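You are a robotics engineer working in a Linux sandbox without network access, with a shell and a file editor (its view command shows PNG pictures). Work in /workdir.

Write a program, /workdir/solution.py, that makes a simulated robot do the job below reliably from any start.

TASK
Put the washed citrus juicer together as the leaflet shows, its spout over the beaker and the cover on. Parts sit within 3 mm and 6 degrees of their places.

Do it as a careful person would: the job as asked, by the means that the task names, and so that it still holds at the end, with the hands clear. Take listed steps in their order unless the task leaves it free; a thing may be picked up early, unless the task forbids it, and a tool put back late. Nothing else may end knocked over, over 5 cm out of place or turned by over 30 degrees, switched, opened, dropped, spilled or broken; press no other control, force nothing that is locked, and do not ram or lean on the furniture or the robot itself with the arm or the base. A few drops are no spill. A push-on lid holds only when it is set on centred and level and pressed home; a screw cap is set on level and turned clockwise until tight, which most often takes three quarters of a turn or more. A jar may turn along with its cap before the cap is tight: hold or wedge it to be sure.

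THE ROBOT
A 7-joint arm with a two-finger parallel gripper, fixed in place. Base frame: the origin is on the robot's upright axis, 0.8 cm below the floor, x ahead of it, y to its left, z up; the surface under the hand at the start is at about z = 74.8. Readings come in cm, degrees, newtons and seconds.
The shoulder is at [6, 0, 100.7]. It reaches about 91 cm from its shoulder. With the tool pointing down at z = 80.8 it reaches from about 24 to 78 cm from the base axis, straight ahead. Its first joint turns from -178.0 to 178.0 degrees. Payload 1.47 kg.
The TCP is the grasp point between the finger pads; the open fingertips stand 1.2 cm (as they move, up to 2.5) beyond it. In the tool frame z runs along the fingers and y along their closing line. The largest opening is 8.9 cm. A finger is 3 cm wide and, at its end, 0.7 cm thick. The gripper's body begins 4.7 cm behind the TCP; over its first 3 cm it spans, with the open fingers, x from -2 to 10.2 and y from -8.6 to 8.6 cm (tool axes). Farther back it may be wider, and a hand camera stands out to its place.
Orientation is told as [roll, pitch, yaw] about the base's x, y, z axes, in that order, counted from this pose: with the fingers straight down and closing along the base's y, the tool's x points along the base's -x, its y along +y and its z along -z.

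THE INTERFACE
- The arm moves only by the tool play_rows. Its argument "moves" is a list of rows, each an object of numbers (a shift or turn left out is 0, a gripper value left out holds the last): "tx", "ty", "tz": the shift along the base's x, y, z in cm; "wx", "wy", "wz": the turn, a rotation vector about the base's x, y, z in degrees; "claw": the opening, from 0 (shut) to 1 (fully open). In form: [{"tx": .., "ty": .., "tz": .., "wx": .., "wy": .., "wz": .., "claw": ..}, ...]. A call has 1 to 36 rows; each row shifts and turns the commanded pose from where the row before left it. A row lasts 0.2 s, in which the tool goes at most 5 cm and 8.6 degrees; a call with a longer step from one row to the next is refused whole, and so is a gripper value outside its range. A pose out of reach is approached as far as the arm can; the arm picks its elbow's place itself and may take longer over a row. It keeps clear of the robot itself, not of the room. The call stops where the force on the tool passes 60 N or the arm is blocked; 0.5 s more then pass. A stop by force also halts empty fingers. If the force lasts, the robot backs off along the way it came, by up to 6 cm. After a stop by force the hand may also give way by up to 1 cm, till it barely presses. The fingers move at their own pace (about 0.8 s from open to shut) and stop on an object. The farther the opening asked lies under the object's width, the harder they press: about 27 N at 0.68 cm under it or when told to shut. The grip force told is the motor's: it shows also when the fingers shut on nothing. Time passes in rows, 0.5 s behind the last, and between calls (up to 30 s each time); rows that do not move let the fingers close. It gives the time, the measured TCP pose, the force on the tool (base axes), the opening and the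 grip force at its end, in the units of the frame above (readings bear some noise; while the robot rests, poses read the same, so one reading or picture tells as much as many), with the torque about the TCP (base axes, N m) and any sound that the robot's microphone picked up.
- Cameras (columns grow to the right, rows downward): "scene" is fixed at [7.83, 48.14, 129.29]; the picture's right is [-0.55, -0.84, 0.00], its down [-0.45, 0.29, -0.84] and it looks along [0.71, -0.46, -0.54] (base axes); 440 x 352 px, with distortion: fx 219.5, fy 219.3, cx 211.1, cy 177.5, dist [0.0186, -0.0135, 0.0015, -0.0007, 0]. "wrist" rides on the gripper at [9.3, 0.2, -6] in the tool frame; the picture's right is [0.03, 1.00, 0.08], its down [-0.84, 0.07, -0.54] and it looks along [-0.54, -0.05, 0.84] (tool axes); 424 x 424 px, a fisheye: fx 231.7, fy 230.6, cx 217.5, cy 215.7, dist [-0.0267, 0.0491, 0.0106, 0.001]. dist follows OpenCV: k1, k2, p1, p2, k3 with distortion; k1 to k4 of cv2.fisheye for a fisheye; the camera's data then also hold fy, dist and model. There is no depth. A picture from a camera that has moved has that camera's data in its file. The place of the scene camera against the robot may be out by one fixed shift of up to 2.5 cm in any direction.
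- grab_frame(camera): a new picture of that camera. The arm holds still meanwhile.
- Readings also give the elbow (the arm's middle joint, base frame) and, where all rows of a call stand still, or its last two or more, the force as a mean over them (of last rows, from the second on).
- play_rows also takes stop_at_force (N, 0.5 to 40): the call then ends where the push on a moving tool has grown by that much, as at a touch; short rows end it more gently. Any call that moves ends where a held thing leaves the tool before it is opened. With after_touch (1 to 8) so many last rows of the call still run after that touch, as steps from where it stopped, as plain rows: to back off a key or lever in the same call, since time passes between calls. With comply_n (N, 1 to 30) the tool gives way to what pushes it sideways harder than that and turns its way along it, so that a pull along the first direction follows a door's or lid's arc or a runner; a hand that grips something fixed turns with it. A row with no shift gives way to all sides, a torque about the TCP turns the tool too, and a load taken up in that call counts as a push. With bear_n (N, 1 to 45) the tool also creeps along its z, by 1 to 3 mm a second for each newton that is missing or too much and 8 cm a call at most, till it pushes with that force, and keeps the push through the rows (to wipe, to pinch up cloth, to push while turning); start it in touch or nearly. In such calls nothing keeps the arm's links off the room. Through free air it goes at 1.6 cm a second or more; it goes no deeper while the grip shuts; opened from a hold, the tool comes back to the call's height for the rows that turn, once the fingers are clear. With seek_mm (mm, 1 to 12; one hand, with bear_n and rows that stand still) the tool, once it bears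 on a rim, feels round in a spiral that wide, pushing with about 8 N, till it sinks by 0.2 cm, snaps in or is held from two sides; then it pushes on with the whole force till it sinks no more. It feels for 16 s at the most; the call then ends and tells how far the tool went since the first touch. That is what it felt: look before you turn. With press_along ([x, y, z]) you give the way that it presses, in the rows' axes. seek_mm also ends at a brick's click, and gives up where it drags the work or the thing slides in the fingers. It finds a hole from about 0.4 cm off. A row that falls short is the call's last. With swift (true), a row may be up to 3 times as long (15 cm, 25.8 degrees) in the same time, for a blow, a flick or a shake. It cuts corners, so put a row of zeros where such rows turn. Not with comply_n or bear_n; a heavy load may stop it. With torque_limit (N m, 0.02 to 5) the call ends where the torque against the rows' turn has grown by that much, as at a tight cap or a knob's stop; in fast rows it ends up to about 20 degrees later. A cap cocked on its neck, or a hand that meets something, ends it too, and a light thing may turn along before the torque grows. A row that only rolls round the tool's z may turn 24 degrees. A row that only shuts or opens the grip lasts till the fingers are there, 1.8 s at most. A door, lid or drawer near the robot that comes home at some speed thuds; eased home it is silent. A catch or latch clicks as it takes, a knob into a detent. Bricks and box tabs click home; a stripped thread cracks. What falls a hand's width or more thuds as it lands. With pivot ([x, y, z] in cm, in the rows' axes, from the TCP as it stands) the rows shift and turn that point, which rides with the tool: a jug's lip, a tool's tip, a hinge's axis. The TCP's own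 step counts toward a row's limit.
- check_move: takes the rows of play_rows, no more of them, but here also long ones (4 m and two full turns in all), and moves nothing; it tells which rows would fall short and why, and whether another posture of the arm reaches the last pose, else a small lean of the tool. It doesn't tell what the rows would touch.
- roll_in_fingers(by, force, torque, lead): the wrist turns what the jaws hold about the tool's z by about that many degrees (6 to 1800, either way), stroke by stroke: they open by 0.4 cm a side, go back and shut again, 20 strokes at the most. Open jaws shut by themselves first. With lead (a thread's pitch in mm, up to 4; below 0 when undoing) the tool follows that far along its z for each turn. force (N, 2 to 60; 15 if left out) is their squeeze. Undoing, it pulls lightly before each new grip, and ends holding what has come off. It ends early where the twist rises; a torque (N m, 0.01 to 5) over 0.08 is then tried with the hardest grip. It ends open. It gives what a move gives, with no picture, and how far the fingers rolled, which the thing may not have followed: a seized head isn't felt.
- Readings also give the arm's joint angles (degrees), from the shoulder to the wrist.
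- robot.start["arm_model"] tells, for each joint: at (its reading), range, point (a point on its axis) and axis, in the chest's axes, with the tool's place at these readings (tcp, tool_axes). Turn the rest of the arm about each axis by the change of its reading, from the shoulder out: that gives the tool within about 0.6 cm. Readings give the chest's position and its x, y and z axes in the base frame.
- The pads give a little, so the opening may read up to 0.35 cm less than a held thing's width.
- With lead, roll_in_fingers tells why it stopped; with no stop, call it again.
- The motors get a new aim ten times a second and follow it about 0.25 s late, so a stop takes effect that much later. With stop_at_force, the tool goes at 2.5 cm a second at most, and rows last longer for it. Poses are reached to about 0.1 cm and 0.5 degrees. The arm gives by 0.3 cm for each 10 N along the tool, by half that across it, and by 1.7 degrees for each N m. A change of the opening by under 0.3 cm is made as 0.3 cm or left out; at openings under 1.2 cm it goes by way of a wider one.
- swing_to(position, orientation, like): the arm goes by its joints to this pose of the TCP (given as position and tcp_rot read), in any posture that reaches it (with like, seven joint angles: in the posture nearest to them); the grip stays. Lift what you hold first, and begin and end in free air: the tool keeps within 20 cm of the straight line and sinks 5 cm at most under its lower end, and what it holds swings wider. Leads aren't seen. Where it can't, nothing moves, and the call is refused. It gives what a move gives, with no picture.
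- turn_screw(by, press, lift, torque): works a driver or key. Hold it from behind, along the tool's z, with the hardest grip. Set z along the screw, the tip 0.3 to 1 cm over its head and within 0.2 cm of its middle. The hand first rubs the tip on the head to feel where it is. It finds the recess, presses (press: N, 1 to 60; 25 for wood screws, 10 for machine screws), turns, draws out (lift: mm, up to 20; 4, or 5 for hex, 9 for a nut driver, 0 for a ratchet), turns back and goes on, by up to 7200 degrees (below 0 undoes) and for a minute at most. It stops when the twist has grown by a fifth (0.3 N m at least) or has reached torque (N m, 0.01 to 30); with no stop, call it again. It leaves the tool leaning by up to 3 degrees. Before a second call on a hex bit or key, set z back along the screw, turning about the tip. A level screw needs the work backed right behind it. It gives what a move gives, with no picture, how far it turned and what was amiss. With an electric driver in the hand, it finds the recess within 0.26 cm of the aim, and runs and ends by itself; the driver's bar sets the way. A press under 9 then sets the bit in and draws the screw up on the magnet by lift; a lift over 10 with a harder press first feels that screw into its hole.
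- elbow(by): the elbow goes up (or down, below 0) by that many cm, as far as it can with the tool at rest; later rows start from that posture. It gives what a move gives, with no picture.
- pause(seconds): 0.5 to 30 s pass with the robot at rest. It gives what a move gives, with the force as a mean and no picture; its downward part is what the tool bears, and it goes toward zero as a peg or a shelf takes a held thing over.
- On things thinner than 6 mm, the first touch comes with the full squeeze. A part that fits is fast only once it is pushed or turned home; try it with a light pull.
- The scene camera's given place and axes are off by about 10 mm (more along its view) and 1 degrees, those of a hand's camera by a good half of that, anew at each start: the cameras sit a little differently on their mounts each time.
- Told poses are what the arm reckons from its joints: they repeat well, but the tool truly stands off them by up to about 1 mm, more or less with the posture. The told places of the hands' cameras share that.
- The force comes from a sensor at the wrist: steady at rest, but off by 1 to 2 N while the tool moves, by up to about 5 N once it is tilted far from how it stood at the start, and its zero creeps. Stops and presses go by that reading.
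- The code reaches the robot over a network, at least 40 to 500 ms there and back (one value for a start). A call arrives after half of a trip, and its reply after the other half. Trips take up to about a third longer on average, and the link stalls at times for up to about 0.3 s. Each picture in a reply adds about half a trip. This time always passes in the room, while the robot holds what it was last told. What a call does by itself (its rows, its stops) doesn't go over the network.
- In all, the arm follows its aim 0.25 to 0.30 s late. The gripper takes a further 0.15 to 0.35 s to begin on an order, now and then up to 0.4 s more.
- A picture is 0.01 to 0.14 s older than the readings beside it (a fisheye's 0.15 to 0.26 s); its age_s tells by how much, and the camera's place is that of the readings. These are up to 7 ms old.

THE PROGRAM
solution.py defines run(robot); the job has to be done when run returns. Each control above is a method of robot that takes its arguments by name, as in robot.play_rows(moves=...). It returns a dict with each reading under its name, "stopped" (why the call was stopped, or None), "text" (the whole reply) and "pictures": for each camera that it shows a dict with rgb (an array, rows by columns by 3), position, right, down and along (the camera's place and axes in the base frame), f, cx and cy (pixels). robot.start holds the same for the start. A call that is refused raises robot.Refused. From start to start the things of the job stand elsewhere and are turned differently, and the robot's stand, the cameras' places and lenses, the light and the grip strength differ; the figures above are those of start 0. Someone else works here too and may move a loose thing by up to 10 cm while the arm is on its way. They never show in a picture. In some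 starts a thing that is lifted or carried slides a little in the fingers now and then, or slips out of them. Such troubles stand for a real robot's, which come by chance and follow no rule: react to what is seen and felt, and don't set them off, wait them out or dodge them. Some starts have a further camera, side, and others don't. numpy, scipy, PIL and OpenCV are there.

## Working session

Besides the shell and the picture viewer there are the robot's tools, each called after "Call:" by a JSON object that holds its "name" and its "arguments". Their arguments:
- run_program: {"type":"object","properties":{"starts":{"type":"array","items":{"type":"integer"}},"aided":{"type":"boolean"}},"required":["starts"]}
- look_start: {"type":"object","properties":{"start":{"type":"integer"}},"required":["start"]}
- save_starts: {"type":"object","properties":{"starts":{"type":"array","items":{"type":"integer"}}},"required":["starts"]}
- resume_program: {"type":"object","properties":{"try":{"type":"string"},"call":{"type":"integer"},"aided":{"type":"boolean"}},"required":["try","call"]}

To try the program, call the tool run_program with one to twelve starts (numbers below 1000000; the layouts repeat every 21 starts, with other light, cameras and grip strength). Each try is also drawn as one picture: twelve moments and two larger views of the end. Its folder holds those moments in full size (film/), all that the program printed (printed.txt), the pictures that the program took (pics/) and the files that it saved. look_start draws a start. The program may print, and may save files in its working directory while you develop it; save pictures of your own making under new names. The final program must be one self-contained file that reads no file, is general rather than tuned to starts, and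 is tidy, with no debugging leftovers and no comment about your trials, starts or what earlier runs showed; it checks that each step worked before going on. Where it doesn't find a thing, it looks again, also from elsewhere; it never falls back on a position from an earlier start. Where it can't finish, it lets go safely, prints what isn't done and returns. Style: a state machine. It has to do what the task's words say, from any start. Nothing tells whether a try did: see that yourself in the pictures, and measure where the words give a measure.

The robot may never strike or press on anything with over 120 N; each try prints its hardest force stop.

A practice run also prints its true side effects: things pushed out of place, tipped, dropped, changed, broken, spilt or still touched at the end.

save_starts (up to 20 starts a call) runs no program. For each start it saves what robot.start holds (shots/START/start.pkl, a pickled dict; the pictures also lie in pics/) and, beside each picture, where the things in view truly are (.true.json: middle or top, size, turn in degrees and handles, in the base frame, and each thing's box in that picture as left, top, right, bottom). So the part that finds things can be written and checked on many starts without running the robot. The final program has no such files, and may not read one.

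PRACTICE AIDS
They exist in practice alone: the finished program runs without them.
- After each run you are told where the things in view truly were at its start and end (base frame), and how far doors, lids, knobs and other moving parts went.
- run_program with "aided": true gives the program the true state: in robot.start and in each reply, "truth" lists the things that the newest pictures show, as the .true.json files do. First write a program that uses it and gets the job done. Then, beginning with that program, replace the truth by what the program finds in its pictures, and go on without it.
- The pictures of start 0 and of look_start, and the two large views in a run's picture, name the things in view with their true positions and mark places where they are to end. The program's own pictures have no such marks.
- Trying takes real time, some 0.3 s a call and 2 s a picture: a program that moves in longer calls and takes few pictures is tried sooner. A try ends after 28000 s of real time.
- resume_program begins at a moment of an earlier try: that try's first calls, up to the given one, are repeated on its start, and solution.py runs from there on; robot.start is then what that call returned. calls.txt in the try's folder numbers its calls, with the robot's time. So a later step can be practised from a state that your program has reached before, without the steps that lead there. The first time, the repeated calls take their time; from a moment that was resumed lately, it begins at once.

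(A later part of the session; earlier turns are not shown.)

```bash
cd /workdir && cat src/d_arm.py src/e_bench.py
```

```text
# ---------------------------------------------------------------------------------------------
# The arm
# ---------------------------------------------------------------------------------------------

class Trouble(Exception):
    """A step did not go as planned."""


def told_pose(reply):
    pose = shift(*reply["position"])
    pose[:3, :3] = Rotation.from_euler("xyz", reply["tcp_rot"], degrees=True).as_matrix()
    return pose @ turn(Y * 180)


class Kinematics:
    """Which poses the arm reaches, and in which posture."""

    def __init__(self, start):
        model = start["arm_model"]
        chest = shift(*start["chest position"])
        chest[:3, :3] = np.transpose(start["chest axes"])
        self.rest, self.limits, self.tool = np.array(model["at"]), np.array(model["range"]), told_pose(start)
        self.points = transform(chest, model["point"])
        self.axes = unit(np.array(model["axis"]) @ chest[:3, :3].T)
        self.shoulder = self.points[0]

    def outward(self, point):
        return (point - self.shoulder) * [1, 1, 0]

    def forward(self, joints):
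        """The tool's pose, and a point on each joint's axis with that axis."""
        turns = Rotation.from_rotvec(self.axes * (joints - self.rest)[:, None], degrees=True)
        link, points, axes = np.eye(4), [], []
        for point, axis, matrix in zip(self.points, self.axes, turns.as_matrix()):
            points.append(transform(link, point))
            axes.append(link[:3, :3] @ axis)
            link[:3, :3] = link[:3, :3] @ matrix
            link[:3, 3] = points[-1] - link[:3, :3] @ point
        return link @ self.tool, np.array(points), np.array(axes)

    def solve(self, pose, joints, fixed):
        """The joints for a pose, starting from the given ones and keeping one fixed; or None."""
        joints, free = np.array(joints, float), np.arange(7) != fixed
        for _ in range(25):
            tool, points, axes = self.forward(joints)
            twist = np.radians(rotation_vector(pose @ inv(tool)))
            error = np.r_[origin(pose) - origin(tool), 30 * twist]
            if norm(error) < 0.05:
                return wrap(joints)
            slopes = np.c_[np.cross(axes, origin(tool) - points), 30 * axes][free]
            step = np.degrees(np.linalg.solve(slopes @ slopes.T + 0.5 * np.eye(6), slopes @ error))
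            joints[free] += step * min(1, 25 / abs(step).max())
        return None

    def elbow_up(self, pose, bend=35):
        """The joints for a pose with the elbow up and bent by at least `bend`; or None."""
        azimuth = bearing(self.outward(origin(pose)))
        joints = self.solve(pose, [azimuth, 25, 0, 95, 0, 70, azimuth - bearing(pose[:3, 0])], 2)
        return None if joints is None or joints[3] < bend else joints

    def posture(self, pose, bend=35):
        """As `elbow_up`, but with the elbow aside where the wrist would pass its limit."""
        joints = self.elbow_up(pose, bend)
        if joints is None or abs(joints[6]) < self.limits[6, 1] - 1:
            return joints
        joints[6] = np.sign(joints[6]) * (self.limits[6, 1] - 4)
        asides = [self.solve(pose, joints + [-swivel, 0, swivel, 0, 0, 0, 0], 6) for swivel in (60, -60)]
        return min((aside for aside in asides if aside is not None
                    and np.all((aside > self.limits[:, 0]) & (aside < self.limits[:, 1]))),
                   key=lambda aside: norm(aside - joints), default=None)

    def drawn_in(self, pose, bend=35):
        """The pose, moved toward the shoulder as far as is needed to reach it."""
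        inward = -unit(self.outward(origin(pose)))
        for distance in np.r_[0:2:0.25, 2:45]:
            if self.elbow_up(shift(*inward * distance) @ pose, bend) is not None:
                return shift(*inward * distance) @ pose
        raise Trouble("a pose is out of reach")


class Arm:
    """Moves the tool, and keeps the newest readings and the commanded pose (`aim`)."""

    def __init__(self, robot):
        self.robot, self.kinematics = robot, Kinematics(robot.start)
        self.note(robot.start)

    def note(self, reply, aim=None):
        """Keeps a reply's readings; tells whether its call ran to the end."""
        self.pose, self.opening = told_pose(reply), reply["grip_width"]
        self.joints, self.squeezing = np.array(reply["joint angles"]), reply["gripper_force"] > 2
        arrived = not reply.get("stopped") and "out of reach" not in reply.get("text", "")
        self.aim = aim if arrived and aim is not None else self.pose
        if arrived and aim is not None: trace("         off", origin(self.pose) - origin(aim), rotation_vector(self.pose @ inv(aim)))  # DEV
        return arrived

    @property
    def hand(self):
        return Thing(hand_shape(round(self.opening, 2)), self.pose)

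    def move(self, *poses, stride=3.0, **options):
        """Goes through the poses in straight lines; tells whether it came to the end."""
        rows = []
        for start, end in zip((self.aim,) + poses, poses):
            change = np.r_[origin(end) - origin(start), rotation_vector(end @ inv(start))]
            count = 1 + int(max(norm(change[:3]) / stride, norm(change[3:]) / 6))
            row = dict(zip(("tx", "ty", "tz", "wx", "wy", "wz"), (change / count).tolist()))
            rows += [row] * count
        rows.append({"tz": 0.0})
        return all(self.note(self.robot.play_rows(moves=rows[i:i + 36], **options), poses[-1])
                   for i in range(0, len(rows), 36))

    def feel(self, *poses, stride=0.5, force=4.0):
        """As `move`, but slowly, and stopping at a touch."""
        return self.move(*poses, stride=stride, stop_at_force=force)

    def seek(self, force=3.0, reach=0.4):
        """Bears down lightly and feels round for the place where the load sinks in."""
        self.note(self.robot.play_rows(moves=[{"tz": 0.0}] * 3, bear_n=force, seek_mm=10 * reach,
                                       press_along=[0, 0, -1]))

    def turn_to_stop(self, point, way):
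        """Turns slowly about the upright through a point (way: 1 or -1) until that is resisted."""
        self.move(*[about(point, turn(Z * way * 0.9 * row)) @ self.aim for row in range(1, 36)],
                  torque_limit=0.06)

    def give_way(self):
        """Yields to whatever pulls the tool sideways."""
        self.note(self.robot.play_rows(moves=[{"tz": 0.0}] * 20, comply_n=1.0))

    def swing(self, pose, joints):
        """Goes by the joints; tells whether it arrived."""
        angles = Rotation.from_matrix((pose @ turn(Y * 180))[:3, :3]).as_euler("xyz", degrees=True)
        reply = self.robot.swing_to(position=origin(pose).tolist(), orientation=angles.tolist(),
                                    like=joints.tolist())
        return self.note(reply, pose)

    def open_to(self, opening, rows=1):
        claws = np.clip(np.linspace(self.opening, opening, rows + 1)[1:] / FULL_OPENING, 0, 1)
        self.note(self.robot.play_rows(moves=[{"claw": claw} for claw in claws.tolist()]), self.aim)

    def picture(self):
        self.note(self.robot.pause(seconds=0.5), self.aim)
        return self.robot.grab_frame(camera="wrist")["pictures"]["wrist"]



# ---------------------------------------------------------------------------------------------
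# The bench: what stands where, and how the hand gets about over it
# ---------------------------------------------------------------------------------------------

HEADROOM = 3.0              # between the highest thing and whatever travels over it
STEEP = 42                  # the largest tilt at which the tool is swung about
FALLEN_PROOF = 0.65         # the support from which a fallen part counts as found
SQUARE = ("drip pan", "drip grid")
SLIP_DOUBT = (0.15, 0.15, 0.04, 0.01, 0.008, 0.004)     # per cm and degree, in the tool's axes


def trial_turns(name):
    """The turns at which a search tries a part."""
    return np.arange(0, SHAPES[name].period, 7.5) if name in SQUARE else (0,)


class Bench:
    def __init__(self, arm, start):
        self.arm, self.kinematics = arm, arm.kinematics
        self.things = {}                    # by name; a part that is lost or held is not here
        self.sightings = {}                 # the views that show a loose part at its place
        self.seated = []                    # the names of the parts that are on the motor
        self.trays = []
        self.load = None                    # what the fingers hold, in the tool frame
        self.explored = self.kinematics.shoulder[None]
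        self.mount = np.zeros(6)
        self.camera = transform(inv(arm.pose), start["pictures"]["wrist"]["position"])
        self.fixed_cameras = [np.array(picture["position"])
                              for name, picture in start["pictures"].items() if name != "wrist"]

    @property
    def motor(self):
        return self.things["motor"]

    @property
    def juicer(self):
        return self.motor.joined([self.things[name] for name in self.seated])

    @property
    def table(self):
        return self.motor.pose[2, 3]

    @property
    def held(self):
        return self.load.at(self.arm.pose @ self.load.pose)

    def others(self, *names):
        """All that stands on the table, but for the named things."""
        return [thing for name, thing in self.things.items() if name not in names] + self.trays

    def floor(self, point):
        """The height of the tray or the table under a point."""
        return self.table + TRAY_FLOOR * any(
            np.all(abs(tray.locate(point)[:2]) < tray.shape.corners.max(axis=0)[:2])
            for tray in self.trays)

    def off_tray(self, thing):
        return abs(thing.foot - self.table - TRAY_FLOOR) > 0.2

    def resting(self, thing, place):
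        """The thing, turned as it is, on the tray or the table with its middle over this place."""
        offset = np.r_[(place - thing.middle)[:2], self.floor(place) - thing.foot]
        return thing.at(shift(*offset) @ thing.pose)

    def move_juicer(self, pose):
        """Notes the motor's new pose; the parts on it go along."""
        change = pose @ inv(self.motor.pose)
        for name in ["motor"] + self.seated:
            self.things[name] = self.things[name].at(change @ self.things[name].pose)

    # Getting about

    def underside(self, pose):
        """The height of the lowest point of the hand and its load."""
        points = hand_points(2.0)
        if self.load:
            points = np.vstack([points, self.load.corners])
        return transform(pose, points)[:, 2].min()

    def ascent(self, pose, headroom=HEADROOM):
        """The way up from a pose until all is cleared; it bends inward where the reach ends."""
        top = max((thing.top for thing in self.things.values()), default=0)
        rise = max(0, top + headroom - self.underside(pose))
        return [self.kinematics.drawn_in(shift(z=height) @ pose)
                for height in np.linspace(0, rise, 2 + int(rise / 2.5))[1:]]

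    def rise(self, headroom=HEADROOM):
        way = self.ascent(self.arm.aim, headroom)
        if way[-1][2, 3] > self.arm.aim[2, 3] + 0.3 and not self.arm.move(*way):
            raise Trouble("the hand was stopped on its way up")

    def travel(self, pose, steep=STEEP):
        """Goes up, and across to where the way down to the pose begins.

        A tool that slants a lot is held steeper on the way, as it would sag too far in a swing.
        """
        def steepened(pose):
            excess = max(180 - lean(pose) - steep, 0)
            return about(origin(pose), turn(unit(np.cross(Z, pose[:3, 2])) * excess)) @ pose

        def tilt_to(pose):
            if not self.arm.move(self.ascent(pose, HEADROOM + 1)[-1]):
                raise Trouble("the hand was stopped as it tilted")

        if 180 - lean(self.arm.aim) > steep + 1:
            self.rise(HEADROOM + 1)
            tilt_to(steepened(self.arm.aim))
        try:
            self.swing_over(steepened(pose))
        except self.arm.robot.Refused:
            if not steep:
                raise
            return self.travel(pose, steep=0)
        if 180 - lean(pose) > steep + 1:
            tilt_to(pose)

    def swing_over(self, pose):
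        for headroom in (HEADROOM, HEADROOM + 6):
            self.rise(headroom)
            goal = self.ascent(pose, headroom)[-1]
            joints = self.kinematics.posture(goal)
            if joints is None:
                raise Trouble("no posture of the arm suits")
            heights = [self.underside(self.kinematics.forward(between)[0])
                       for between in np.linspace(self.arm.joints, joints, 12)]
            if min(heights) > min(heights[0], heights[-1]) - HEADROOM / 2:
                break
        if not self.arm.swing(goal, joints):
            raise Trouble("the hand was stopped on its way across")

    def descend(self, pose):
        """Goes down to a pose, stopping at a touch; tells whether it arrived."""
        way = [stop for stop in self.ascent(pose)[::-1] if stop[2, 3] < self.arm.aim[2, 3] - 1]
        return self.arm.feel(*way, pose)

    def tightness(self, pose, width, name):
        """How close the hand comes to other things at this pose, and its best opening there."""
        def at(opening):
            points = transform(pose, np.vstack([hand_points(opening), hand_points(round(width, 1))]))
            rooms = {other: other.distance(points) for other in self.others(name)}
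            if any(room < -0.15 and other not in self.trays for other, room in rooms.items()):
                return np.inf
            room = min(rooms.values())
            return 4 * max(1.2 - room, 0) + 100 * max(0.25 - room, 0) + 3 / (opening - width)

        openings = {min(round(width + spare, 1), FULL_OPENING) for spare in (1, 1.4, 2)}
        return min((at(opening), opening) for opening in openings)

    def strain(self, pose, thing, name):
        """How hard it is for the arm to lift a thing straight off, or lower it to, this pose."""
        tops = [other.top for other in self.others(name)
                if norm((other.middle - thing.middle)[:2]) < other.size + thing.size + 3]
        above = shift(z=max(tops + [thing.foot + 1.5]) + 1.5 - thing.foot) @ pose
        postures = [self.kinematics.posture(end) for end in (pose, above)]
        if any(joints is None or joints[5] < 12 or abs(joints[4]) > 88 for joints in postures):
            return np.inf                   # out of reach, or the wrist would have to flip
        _, _, _, elbow, _, wrist, roll = abs(np.transpose(postures))
        sides = ConvexHull(self.explored[:, :2]).equations

        def overhang(points):
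            return (points[:, :2] @ sides[:, :2].T + sides[:, 2]).max(initial=0)

        low_wrist, forearm = (transform(end, Z * np.arange(-35, 0, 5)[:, None]) for end in (pose, above))
        low_wrist = low_wrist[low_wrist[:, 2] < self.table + 28]
        to_camera = min((norm(forearm - eye, axis=1).min() for eye in self.fixed_cameras), default=99)
        return np.maximum([0.3 * overhang(transform(pose, hand_points(5.0))), 5 * (overhang(low_wrist) - 8),
                           0.5 * (16 - to_camera), 0.2 * (25 - wrist.min()),
                           0.05 * (55 - elbow.min()), 3 * (44 - elbow.min()),
                           0.002 * roll.max(), 0.06 * (roll.max() - 135)], 0).sum()

    def effort(self, thing, grasp, width, name):
        """How awkward it is to take or set down a thing with the tool at `grasp` in its frame."""
        tightness = self.tightness(thing.pose @ grasp, width, name)[0]
        return tightness if np.isinf(tightness) else tightness + self.strain(thing.pose @ grasp, thing, name)

    def free_places(self, name):
        """The places on the trays where there is room for a part."""
        places = np.vstack([transform(tray.pose, box(span(x - 5, 3), span(y - 5, 3), [0]))
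                            for tray in self.trays for x, y, _ in [tray.shape.corners.max(axis=0)]])
        room = np.min([norm((places - other.middle)[:, :2], axis=1) - other.shape.radius
                       for other in self.others(name, "motor") if other not in self.trays], axis=0)
        return places[room > 5]

    # Looking

    def look(self):
        picture = self.arm.picture()
        return View(picture, self.arm.hand, self.mount)

    def look_at(self, point, side, tilt, distance):
        """A view of the point, with the camera turned by `side` from the far side of the hand."""
        heading = bearing(self.kinematics.outward(point)) + side
        sight = self.camera + distance * unit(np.array([-0.45, 0, 0.9]))
        self.travel(shift(*point) @ tool_axes(heading, tilt) @ shift(*-sight))
        return self.look()

    def look_down_on(self, thing):
        """A view from straight above, a little toward the side of the spout."""
        return self.look_at(transform(thing.frame, (0, -4, 1)), 0, 27, 25)

    def look_over(self, point, variation=0):
        """Three views of the place about a point, with the hand kept on the motor's side."""
        outward = self.kinematics.outward
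        side = 1 if np.cross(outward(point), outward(self.motor.middle))[2] > 0 else -1
        return [self.look_at(np.r_[point[:2], self.table + 2], side * (angle - variation), tilt, far)
                for angle, tilt, far in ((130, 0, 35), (70, 5, 33), (0, 32, 33))]

    def search_motor(self, view, table):
        """The best match for the motor in one view, with its support."""
        def in_reach(places):
            distance = norm(self.kinematics.outward(places), axis=-1)
            return (distance > 25) & (distance < 82)

        motor = Thing(SHAPES["motor"], shift(self.kinematics.shoulder[0] + 25, 0, table), 1.03)
        found = [home_in(motor.at(shift(*peak)), [view], 1.5, 0.5, turns=range(0, 360, 15), rise=1)
                 for peak in ring_peaks(motor, [view], 75, 0.7, in_reach)[:4]]
        return max(((support(thing, [view]), thing) for thing in found), key=first, default=(0, None))

    def likely_places(self, name, views, middle, reach=26, aloft=False):
        """A loose part, upright on a tray, at the likeliest vacant places about a point."""
        shape = SHAPES[name]
        sought = Thing(shape, shift(*middle[:2], self.table + TRAY_FLOOR), self.motor.scale)

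        def vacant(places):
            return np.all([norm((places - origin(other.pose))[..., :2], axis=-1)
                           > other.shape.girth + shape.girth - 1 for other in self.things.values()], 0)

        peaks = ring_peaks(sought, views, reach, 0.3, vacant, self.others(), aloft)
        return [sought.at(shift(*peak)) for peak in peaks]

    def note_best(self, name, found, views, proof):
        """Notes the best of the scored guesses at a part if it is good enough, and tells so."""
        score, thing = max(found, key=first, default=(0, None))
        trace("search", name, np.round(sorted(f[0] for f in found)[::-1][:5], 2), thing=(name, thing))  # DEV
        if score > proof:
            if name not in SQUARE:
                thing = best_turn(thing, views, self.others(), self.off_tray(thing))
            self.things[name], self.sightings[name] = thing, list(views)
        return score > proof

    def search(self, name, views, middle):
        """Looks for a loose part that stands upright about a place; tells whether it is there."""
        others, guesses = self.others(), self.likely_places(name, views, middle)

        def settled(guess):
            thing = home_in(guess, views, 3.6 if name in SQUARE else 1.2, 0.2, others,
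                            trial_turns(name), rise=0.2)
            expected = self.floor(origin(thing.pose)) if self.trays else guess.foot
            stands = [fit(thing.at(shift(z=floor - thing.foot) @ thing.pose), views,
                          [1, 1, 0, 0, 0, 0], others) for floor in (guess.foot, self.table)]
            return max(((support(stand, views, others) - 0.25 * abs(stand.foot - expected), stand)
                        for stand in stands), key=first)

        return any(self.note_best(name, list(map(settled, batch)), views, SHAPES[name].proof)
                   for batch in (guesses[:3], guesses[3:7]))

    def search_askew(self, name, views, middle, seat):
        """As `search`, for a part that has landed on the bare table, on an edge or over its seat."""
        others = self.others()

        def scored(thing, bonus=0.0):
            return support(thing, views, others, aloft=True) + bonus, thing

        def above(thing, height):
            raised = thing.at(shift(z=height) @ thing.pose)
            return scored(home_in_askew(raised, views, others, trial_turns(name)))

        found = []
        for guess in self.likely_places(name, views, middle, 18, aloft=True)[:4]:
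            level = fit(self.resting(guess, guess.middle), views, [1, 1, 0, 0, 0, 0], others, aloft=True)
            found += [scored(level, 0.03), above(guess, 0.4)]
        if norm((seat.middle - middle)[:2]) < 12:
            found += [above(seat, height) for height in range(4)]
            found.append(scored(fit(seat, views, [0.1, 0.1, 0, 0, 0, 3], others, aloft=True), 0.06))
        return self.note_best(name, found, views, SHAPES[name].proof)

    def search_fallen(self, name, views, middle):
        """As `search`, for a part that lies on its side."""
        shape, others = SHAPES[name], self.others()
        lying = [Thing(shape, turn(Z * heading) @ turn(Y * rest), self.motor.scale)
                 for heading in range(0, 360, 15) for rest in shape.rests]

        def best_about(place):
            poses = [self.resting(thing, place).pose for thing in lying]
            thing = scan(lying[0].at(poses[0]), views, poses, box(span(4, 0.5), span(4, 0.5), [0]), 0.5)
            return [settled(thing.at(turn(Z * flip) @ thing.pose), thing.middle) for flip in (0, 180)]

        def settled(thing, place):
            thing = fit_fallen(self.resting(thing, place), views, others)
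            free = min(other.distance(thing.middle[None]) for other in others) > 0.4 * shape.girth
            return support(thing, views, others) * free, thing

        found = sum((best_about(place) for place in middle + box(span(16, 8), span(16, 8), [0])), [])
        return self.note_best(name, found, views, FALLEN_PROOF)

    def forget_moved(self, views):
        """Forgets the loose parts that these views should show and do not; tells if there are any."""
        moved = []
        for name in set(self.things) - {"motor", *self.seated}:
            thing, others = self.things[name], self.others(name)
            clear = [view for view in views if norm(thing.middle - view.eye) < 42
                     and outline(thing, view, others).share > 0.8]
            seen = fit(thing, clear, [0.3, 0.3, 0, 0, 0, 0], others)
            if clear and support(seen, clear, others, self.off_tray(thing)) < 0.6 * thing.shape.check:
                trace("moved", name, round(support(seen, clear, others), 2), thing=(name, seen))  # DEV
                moved.append(self.things.pop(name))
        return bool(moved)

    def track_part(self, name, view):
        """Refines the pose of a loose part with a new view; forgets the part if it has gone."""
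        thing, others = self.things.pop(name), self.others()
        aloft = self.off_tray(thing)
        seen = fit(thing, [view], [0.5, 0.5, 0, 0, 0, 3 * (name in SQUARE)], others, aloft)
        views = self.sightings[name] + [view]
        if thing.fallen:
            seen = fit_fallen(seen, [view], others)
        elif thing.shape.period and name not in SQUARE:
            seen = fit(best_turn(seen, views, others, aloft), views, [0, 0, 0, 0, 0, 3], others, aloft,
                       axes=seen.pose)
            seen = fit(seen, [view], [0.3, 0.3, 0, 0, 0, 0], others, aloft)
        closest = fit(seen, [view], [0.2, 0.2, 0.2, 0, 0, 0], others, aloft, windows=(3, 2))
        score = max(support(closest, [view], others, aloft) for aloft in (False, True))
        trace("track", name, round(score, 2), origin(seen.pose) - origin(thing.pose), thing=(name, seen))  # DEV
        if score < thing.shape.check * (0.7 if thing.fallen else 1):
            raise Trouble(f"the {name} is not where it was")
        self.things[name], self.sightings[name] = seen, views

    def track_juicer(self, view, *in_front, follow=True):
        """Refines the juicer's pose with a new view; tells whether it still stands there."""
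        juicer, others = self.juicer, self.others("motor", *self.seated) + list(in_front)
        if len(outline(juicer, view, others).points) < 100:
            return True
        seen = fit(juicer, [view], [0.5, 0.5, 0, 0, 0, 3], others, aloft=True)
        trace("juicer", round(support(seen, [view], others, True), 2), origin(seen.pose) - origin(juicer.pose), thing=("motor", seen))  # DEV
        if support(seen, [view], others, aloft=True) < juicer.shape.check:
            return False
        if follow:
            pushed = norm(seen.corners - juicer.corners, axis=1).max() > 0.4
            self.move_juicer(seen.pose if pushed else halfway(juicer.pose, seen.pose))
        return True

    def track_load(self, view):
        """Follows the load as it slides, twists or tips in the fingers; False if it is not there."""
        held, others = self.held, self.others()
        if outline(held, view, others).share < 0.2:
            return True
        pads = self.arm.pose @ shift(z=fingertip(self.arm.opening) - 0.5)

        def slid(turns, across, spread):
            poses = [pads @ turn(vector) @ inv(pads) @ held.pose for vector in turns]
            slides = box(span(across, 0.15), [0], span(1.8, 0.15)) @ pads[:3, :3].T
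            return fit(scan(held, [view], poses, slides, 0.15, others, aloft=True),
                       [view], spread, others, aloft=True, axes=pads)

        def merit(guess):
            change = inv(pads) @ guess.pose @ inv(held.pose) @ pads
            doubt = abs(np.r_[origin(change), rotation_vector(change)]) @ SLIP_DOUBT
            return support(guess, [view], others, aloft=True) - doubt

        guesses = [fit(held, [view], [0.3, 0.3, 0, 0, 0, 0], others, aloft=True),
                   slid(box([0], [0], span(9, 3)), 0, [0.2, 0.2, 0.5, 0, 0, 3]),
                   slid(box([0], span(24, 3), [0]), 0.9, [0.5, 0.2, 0.5, 2, 5, 2])]
        score, seen = max(((merit(guess) - 0.03 * rank, guess) for rank, guess in enumerate(guesses)),
                          key=first)
        trace("load", np.round([merit(g) for g in guesses], 2), origin(seen.pose) - origin(held.pose), thing=(None, seen))  # DEV
        if score < 0.7 * held.shape.check:
            return False
        self.load = seen.at(inv(self.arm.pose) @ seen.pose)
        return True
```

```bash
cd /workdir && sed -n 1,340p src/f_job.py
```

```text
# ---------------------------------------------------------------------------------------------
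# The parts, in the leaflet's order; measures at nominal size
# ---------------------------------------------------------------------------------------------

GUIDED = (0.4, 4.5, 4.0)    # a part that its seat guides can only seem to be off, by this much


@dataclass
class Grasp:
    pose: np.ndarray        # of the tool, in the part's frame
    width: float
    cost: float


@dataclass
class Hold:
    """A way to hold an upright part."""
    width: float            # between the pads
    tips: float             # height of the fingertips above its foot
    pivot: float            # height at which tilted fingers cross its middle
    tilt: int = 20          # at most
    headings: range = range(0, 360, 15)     # of the camera's side, in the part's frame
    walls: tuple = (0.0,)   # how far to the side the wall stands, if it is pinched by that
    cost: float = 0.0

    def grasps(self, scale):
        for tilt, heading, side in product(range(0, self.tilt + 1, 10), self.headings, self.walls):
            slant = np.radians(tilt)
            depth = ((self.pivot - self.tips) * scale - 1.45 * np.sin(slant)) / np.cos(slant)
            pose = (turn(Z * heading) @ shift(0, side * scale, self.pivot * scale)
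                    @ tool_axes(0, tilt) @ shift(z=depth - fingertip(self.width * scale)))
            yield Grasp(pose, self.width * scale, self.cost + 0.08 * tilt)


def slanting_grasps(thing, waist, tilt):
    """Grasps of a fallen part from beyond its top, by which it can be turned upright."""
    width, slant = waist[0] * thing.scale, np.sin(np.radians(tilt))
    tips = transform(thing.frame, Z * waist[1])
    tips[2] -= np.clip(tips[2] - thing.foot - 1.7, 0, 0.6)
    lowest = max(1.5 + (thing.foot + 0.33 - tips[2]) / slant, -0.5)
    for raised in np.arange(lowest, 1.1, 0.4):
        pose = (shift(*tips) @ tool_axes(bearing(-thing.pose[:3, 2]), tilt)
                @ shift(raised, 0, -fingertip(width)))
        yield Grasp(inv(thing.pose) @ pose, width, 2 * raised)


def steep_grasps(thing, waist):
    """Grasps of a fallen part from above, by its sides or by its ends."""
    by_sides = transform(thing.frame, Z * (waist[1] + 0.6)), waist[0] * thing.scale, 0
    by_ends = thing.middle, thing.shape.height * thing.scale, 90
    for (point, width, heading), flip, aside, depth in product((by_sides, by_ends), (0, 180),
                                                               (-1, 0, 1), (0.55, 1.2)):
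        tips = np.r_[point[:2], max(point[2] - depth, thing.foot + 0.25)]
        pose = (shift(*tips) @ tool_axes(bearing(thing.pose[:3, 2]) + heading + flip)
                @ shift(aside, 0, -fingertip(width)))
        yield Grasp(inv(thing.pose) @ pose, width, 0.08 * heading + abs(aside) - depth)


@dataclass
class Part:
    name: str
    base: str               # what it is lined up with
    seat: tuple             # y and z of its foot in the motor's frame
    entry: float            # how far above its seat it first meets what it fits
    period: float           # the turn after which it fits again; 0 if any turn fits
    holds: list
    sink: float = 0.0       # how far it has to slide down by itself, beyond the fingers' reach
    gap: float = 0.3        # how far above that it may seem to be when it is home
    waist: tuple = ()       # when it has fallen: its width, and from what height on it is held
    steady: float = 0.0     # the lean from which it rights itself
    play: tuple = GUIDED    # by what shift, turn and lean it may seem off its place


PARTS = [
    Part("drip pan", "motor", (-11.23, 0.68), 0.6, 90,
         [Hold(7.7, 0.65, 1.8, 20, range(0, 360, 90)),
          Hold(0.25, 0.65, 1.3, 20, range(0, 360, 90), (-3.75, 3.75), cost=7)],
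         play=(0.4, 4.5, 12)),
    Part("drip grid", "motor", (-11.23, 1.06), 1.4, 180,
         [Hold(7.0, 1.42, 3.0, 20, range(90, 360, 180)),
          Hold(0.27, 1.42, 2.2, 20, range(90, 360, 180), (-3.35, 3.35), cost=7)]),
    Part("juice beaker", "drip grid", (-11.23, 2.08), 1.8, 0, [Hold(5.2, 3.5, 5.5, 30)],
         waist=(5.1, 2.4), steady=18, play=(0.18, 4.5, 4)),
    Part("drive shaft", "motor", (0, 9.85), 1.4, 60, [Hold(SHAFT_FLATS, 5.1, 6.5, 30)],
         waist=(1.62, 2.8), steady=2),
    Part("juice bowl", "motor", (0, 9.87), 1.4, 360,
         [Hold(0.48, 2.7, 3.9, 40, range(-165, -74, 15), (5.95,)),      # with the spout in view
          Hold(0.48, 2.7, 3.9, 40, range(-105, -14, 15), (-5.95,)),
          Hold(0.48, 2.7, 3.9, 40, walls=(-5.95, 5.95), cost=3)], play=(0.4, 180, 3)),
    Part("pulp strainer", "juice bowl", (0, 11.27), 3.6, 0,
         [Hold(0.48, 0.6, 1.4, walls=(-5.53, 5.53))], sink=3.05),
    Part("small reamer", "drive shaft", (0, 14.77), 1.8, 60, [Hold(3.57, 0.06, 2.5)],
         waist=(3.57, 0), steady=40),
    Part("large reamer", "small reamer", (0, 14.73), 2.0, 45, [Hold(5.43, 0.06, 2.5)],
         waist=(5.43, 0), steady=40),
    Part("dust cover", "juice bowl", (0, 13.97), 0.9, 0, [Hold(2.4, 6.42, 8.4, 40)],
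         gap=0.48, play=(0.45, 4.5, 2.2)),
]
SEATS = {"motor": (0, 0), **{part.name: part.seat for part in PARTS}}
MOTOR_STUB = Hold(0.8, 10.1, 11.0, 0, range(30, 360, 60))
SPOUT = (0, -9.8, 10.1)     # where the fingertips straddle it, in the motor's frame
SPOUT_WIDTH = 1.72
SPOUT_PLAY = 3.2            # by how many degrees it may seem off its place


# ---------------------------------------------------------------------------------------------
# The job
# ---------------------------------------------------------------------------------------------

NOMINAL_TABLE = 74.5        # only a first guess for the search, which fits the height
TROUBLES_ALLOWED = 8        # for each part
LONGEST_SLIDE = 0.7         # a part that slides farther in the fingers is grasped anew
FAIR_EFFORT = 25            # a grasp that takes more than this would touch something
BACKWARD_TILT = 31          # how far the tool may tilt to the camera's side just over a tray
LONGEST_DRAW = 4.5          # how far the motor may be moved from its place


class Job:
    """The state machine.  Each state is a method that returns the next one, or None at the end.

    find_motor > calibrate_camera > survey > (draw_motor), then for each part
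    find_part > approach > take > carry > fit_in > square_up > let_go > inspect,
    after the bowl and the cover also check_spout > (turn_spout), and at last withdraw.
    Any trouble leads to recover, and from there to find_part, find_juicer or put_back.
    """

    def __init__(self, robot):
        self.robot, self.arm = robot, Arm(robot)
        self.bench = Bench(self.arm, robot.start)
        self.troubles = 0
        self.motor_views = []
        self.places = []                    # where parts are looked for
        self.last_seen = None               # where the part in turn was
        self.resting_place = None           # the pose in which it can be set down
        self.bumps = []                     # tool poses at which taking it failed
        self.overreach = np.zeros(3)        # by how much the motor's tongue is out of easy reach
        self.grasp, self.spin = None, 0
        self.standing_up = False            # whether the part is taken only to be set upright
        self.spout_angle = np.inf           # off its place, once the cover is on
        self.opening = FULL_OPENING

    def run(self):
        state = self.find_motor
        while state:
            trace("STATE", state.__name__, self.part.name if self.left else "", tag=True)  # DEV
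            try:
                state = state()
            except (Trouble, self.robot.Refused) as trouble:
                print(f"{state.__name__}: {trouble}")
                trace("TROUBLE", state.__name__, trouble)  # DEV
                self.troubles += 1
                state = self.recover if self.troubles <= TROUBLES_ALLOWED + 3 else None
        if self.left:
            print("Not done: " + ", ".join(part.name for part in self.left))
        elif abs(self.spout_angle) >= SPOUT_PLAY:
            print("Not done: the spout does not stand straight over the beaker")
        else:
            print("The juicer is put together.")

    @property
    def left(self):
        return [part for part in PARTS if part.name not in self.bench.seated]

    @property
    def part(self):
        return self.left[0]

    @property
    def scale(self):
        return self.bench.motor.scale

    def seat(self, spin, above=0.0):
        """The part in turn where it belongs, or by a nominal height above that."""
        motor, base = self.bench.motor, self.bench.things[self.part.base]
        off_centre = origin(base.pose) - transform(motor.frame, (0, *SEATS[self.part.base]))
        place = (np.r_[0, self.part.seat] + Z * above) * self.scale
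        pose = shift(*off_centre[:2]) @ motor.pose @ shift(*place) @ turn(Z * spin)
        return Thing(SHAPES[self.part.name], pose, self.scale)

    def best_spin(self, grasp, width):
        """The least awkward of the turns at which the part fits, after the effort that it takes."""
        part = self.part
        return min((self.bench.effort(self.seat(spin, part.sink + 0.3), grasp, width, part.name), spin)
                   for spin in range(0, 360, part.period or 30))

    def search_missing(self, views, place):
        for part in sorted(self.left, key=lambda part: -SHAPES[part.name].girth):
            if part.name not in self.bench.things:
                self.bench.search(part.name, views, place)

    def watch_load(self):
        """Takes a picture, and makes sure by it and by the squeeze that the part is held."""
        view = self.bench.look()
        if not (self.arm.squeezing and self.bench.track_load(view)):
            raise Trouble(f"the {self.part.name} has slipped")
        return view

    def watch_juicer(self, view, in_front):
        """Tells whether the juicer is still there; the cover hides too much to refine its pose."""
        return self.bench.track_juicer(view, in_front, follow=self.part.name != "dust cover")

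    # States: finding things

    def find_motor(self):
        """Gets a rough idea of the motor's place; each new try looks from somewhere else."""
        bench = self.bench
        if self.troubles:
            place = bench.kinematics.shoulder + 55 * direction(wrap(35 * self.troubles - 35, 110))
            views = [bench.look_at(np.r_[place[:2], NOMINAL_TABLE], 0, 20, 42),
                     View(self.robot.grab_frame(camera="scene")["pictures"]["scene"])]
        else:
            pictures = self.robot.start["pictures"]
            views = [View(pictures["wrist"], self.arm.hand), View(pictures["scene"])]
        score, motor = max((bench.search_motor(view, NOMINAL_TABLE) for view in views), key=first)
        trace("motor", round(score, 2), thing=("motor", motor))  # DEV
        if score < 0.85 * SHAPES["motor"].proof:
            raise Trouble("the motor is not to be seen")
        bench.things["motor"] = motor
        return self.calibrate_camera

    def calibrate_camera(self):
        bench = self.bench
        views = [bench.look_at(bench.motor.middle, *vantage)
                 for vantage in ((125, 0, 26), (0, 5, 32), (-125, 0, 24))]
        mount = rough_mount(views)
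        for view in views:
            view.set_mount(mount)
        motor = home_in(bench.motor, views, 4.5, 0.5, turns=range(0, 360, 10), rise=4)
        motor, mount = calibrate(motor, views, mount, (10, 7, 5, 4, 3, 2, 2, 2))
        trace("calibrate", mount, [round(support(motor, [view]), 2) for view in views], thing=("motor", motor))  # DEV
        if min(support(motor, [view]) for view in views) < motor.shape.proof:
            raise Trouble("the motor is not where it seemed to be")
        bench.things["motor"], bench.mount, self.motor_views = motor, mount, views
        return self.survey

    def survey(self):
        """Finds the parts and their trays on both sides of the motor."""
        bench, shoulder = self.bench, self.bench.kinematics.shoulder
        azimuth = bearing(bench.motor.middle - shoulder)
        places = [shoulder + distance * direction(azimuth + side) for distance, side in
                  ((65, 27), (65, -27), (55, 0), (45, 45), (45, -45))]
        sights = [bench.look_over(place) for place in places[:2]]
        views = [view for view in sum(sights, []) if support(bench.motor, [view]) > 0.5]
        bench.things["motor"], bench.mount = calibrate(bench.motor, self.motor_views + views,
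                                                       bench.mount, (3, 2, 2, 2))
        trace("calibrate", bench.mount, len(views), bench.motor.scale, thing=("motor", bench.motor))  # DEV
        trays = []
        for place, views in zip(places, sights):
            for view in views:
                view.set_mount(bench.mount)
            known = list(bench.things)
            self.search_missing(views, place)
            if len(bench.others(*known)) > 1:
                trays.append(search_tray(views, bench.others(*known), bench.table))
        bench.trays, self.places = trays, places
        bench.explored = np.vstack([shoulder] + [thing.corners for thing in bench.things.values()])
        over_tongue = shift(*origin(self.seat(0, 10).pose)) @ tool_axes(0)
        self.troubles = 0
        self.overreach = origin(over_tongue) - origin(bench.kinematics.drawn_in(over_tongue, 44))
        return self.find_part

    def find_part(self):
        """Looks for missing parts, first where one was last seen and then all over the table."""
        bench = self.bench
        lost = self.part.name not in bench.things
        for place in ([] if self.last_seen is None else [self.last_seen]) + self.places:
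            if all(part.name in bench.things for part in self.left):
                break
            views = bench.look_over(place, 15 * ((1 + self.troubles) % 3))
            bench.forget_moved(views)
            self.search_missing(views, place)
            for part in self.left:
                if part.name not in bench.things and SHAPES[part.name].rests:
                    bench.search_fallen(part.name, views, place)
            if self.part.name not in bench.things and place is self.last_seen:
                bench.search_askew(self.part.name, views, place, self.seat(self.spin))
        if self.part.name not in bench.things:
            self.troubles += 2
            raise Trouble(f"the {self.part.name} is not to be seen")
        thing = bench.things[self.part.name]
        self.last_seen = thing.middle
        if self.overreach.any():
            return self.draw_motor
        seems_home = norm(thing.middle - self.seat(0).middle) < 0.45 and lean(thing.pose) < 4
        if lost and seems_home and self.part.name not in ("drip pan", "drive shaft"):
            return self.inspect             # it fell into its seat; those two have to be felt home
        self.standing_up = thing.fallen
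        return self.plan_stand_up if thing.fallen else self.plan_grasp

    def find_juicer(self):
        """Finds the juicer again after it was moved."""
        bench = self.bench
        views, others = [], bench.others("motor", *bench.seated)
        for vantage in ((110, 0, 30), (0, 10, 34), (-110, 0, 30)):
            views.append(bench.look_at(bench.motor.middle, *vantage))
            others += [bench.held] if bench.load else []
        seen = home_in(bench.juicer, views, 12, 0.5, others, span(40, 8), rise=0, aloft=True)
        trace("refound", round(support(seen, views, others, True), 2), thing=("motor", seen))  # DEV
        if support(seen, views, others, aloft=True) < seen.shape.check:
            raise Trouble("the juicer is not to be seen")
        bench.move_juicer(seen.pose)
        if bench.load:
            return self.carry
        return self.find_part if self.left else self.check_spout

    def draw_motor(self):
        """Draws the motor a little nearer by its stub, so that the hand reaches over its tongue."""
        arm, bench = self.arm, self.bench
        grasp = min(MOTOR_STUB.grasps(self.scale),
                    key=lambda grasp: bench.strain(bench.motor.pose @ grasp.pose, bench.motor, "motor"))
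        bench.travel(bench.motor.pose @ grasp.pose)
        if not bench.track_juicer(bench.look()):
            self.troubles += 1
            return self.find_juicer
        self.opening = grasp.width + 1.5
        arm.open_to(self.opening)
        if not bench.descend(bench.motor.pose @ grasp.pose):
            raise Trouble("the hand met something at the motor")
        arm.open_to(0)
        if abs(arm.opening - grasp.width) > 0.35:
            raise Trouble("the fingers did not close on the motor's stub")
        start, draw = arm.aim, shift(*-unit(self.overreach) * LONGEST_DRAW)
        arm.feel(shift(z=0.25) @ start, shift(z=0.25) @ draw @ start, stride=0.2, force=30)
        arm.give_way()
        bench.move_juicer(shift(*(origin(arm.pose) - origin(start))[:2]) @ bench.motor.pose)
        self.overreach = np.zeros(3)
        self.clear_hand(self.opening)
        return self.find_juicer

    # States: one part

    def plan_grasp(self):
        """Chooses a grasp that suits both the part's place and its seat."""
        bench, part = self.bench, self.part
        if part.name == "juice bowl":
            bench.track_part(part.name, bench.look_down_on(bench.things[part.name]))
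        thing, picks = bench.things[part.name], []
        for grasp in (grasp for hold in part.holds for grasp in hold.grasps(self.scale)):
            pose = thing.pose @ grasp.pose
```

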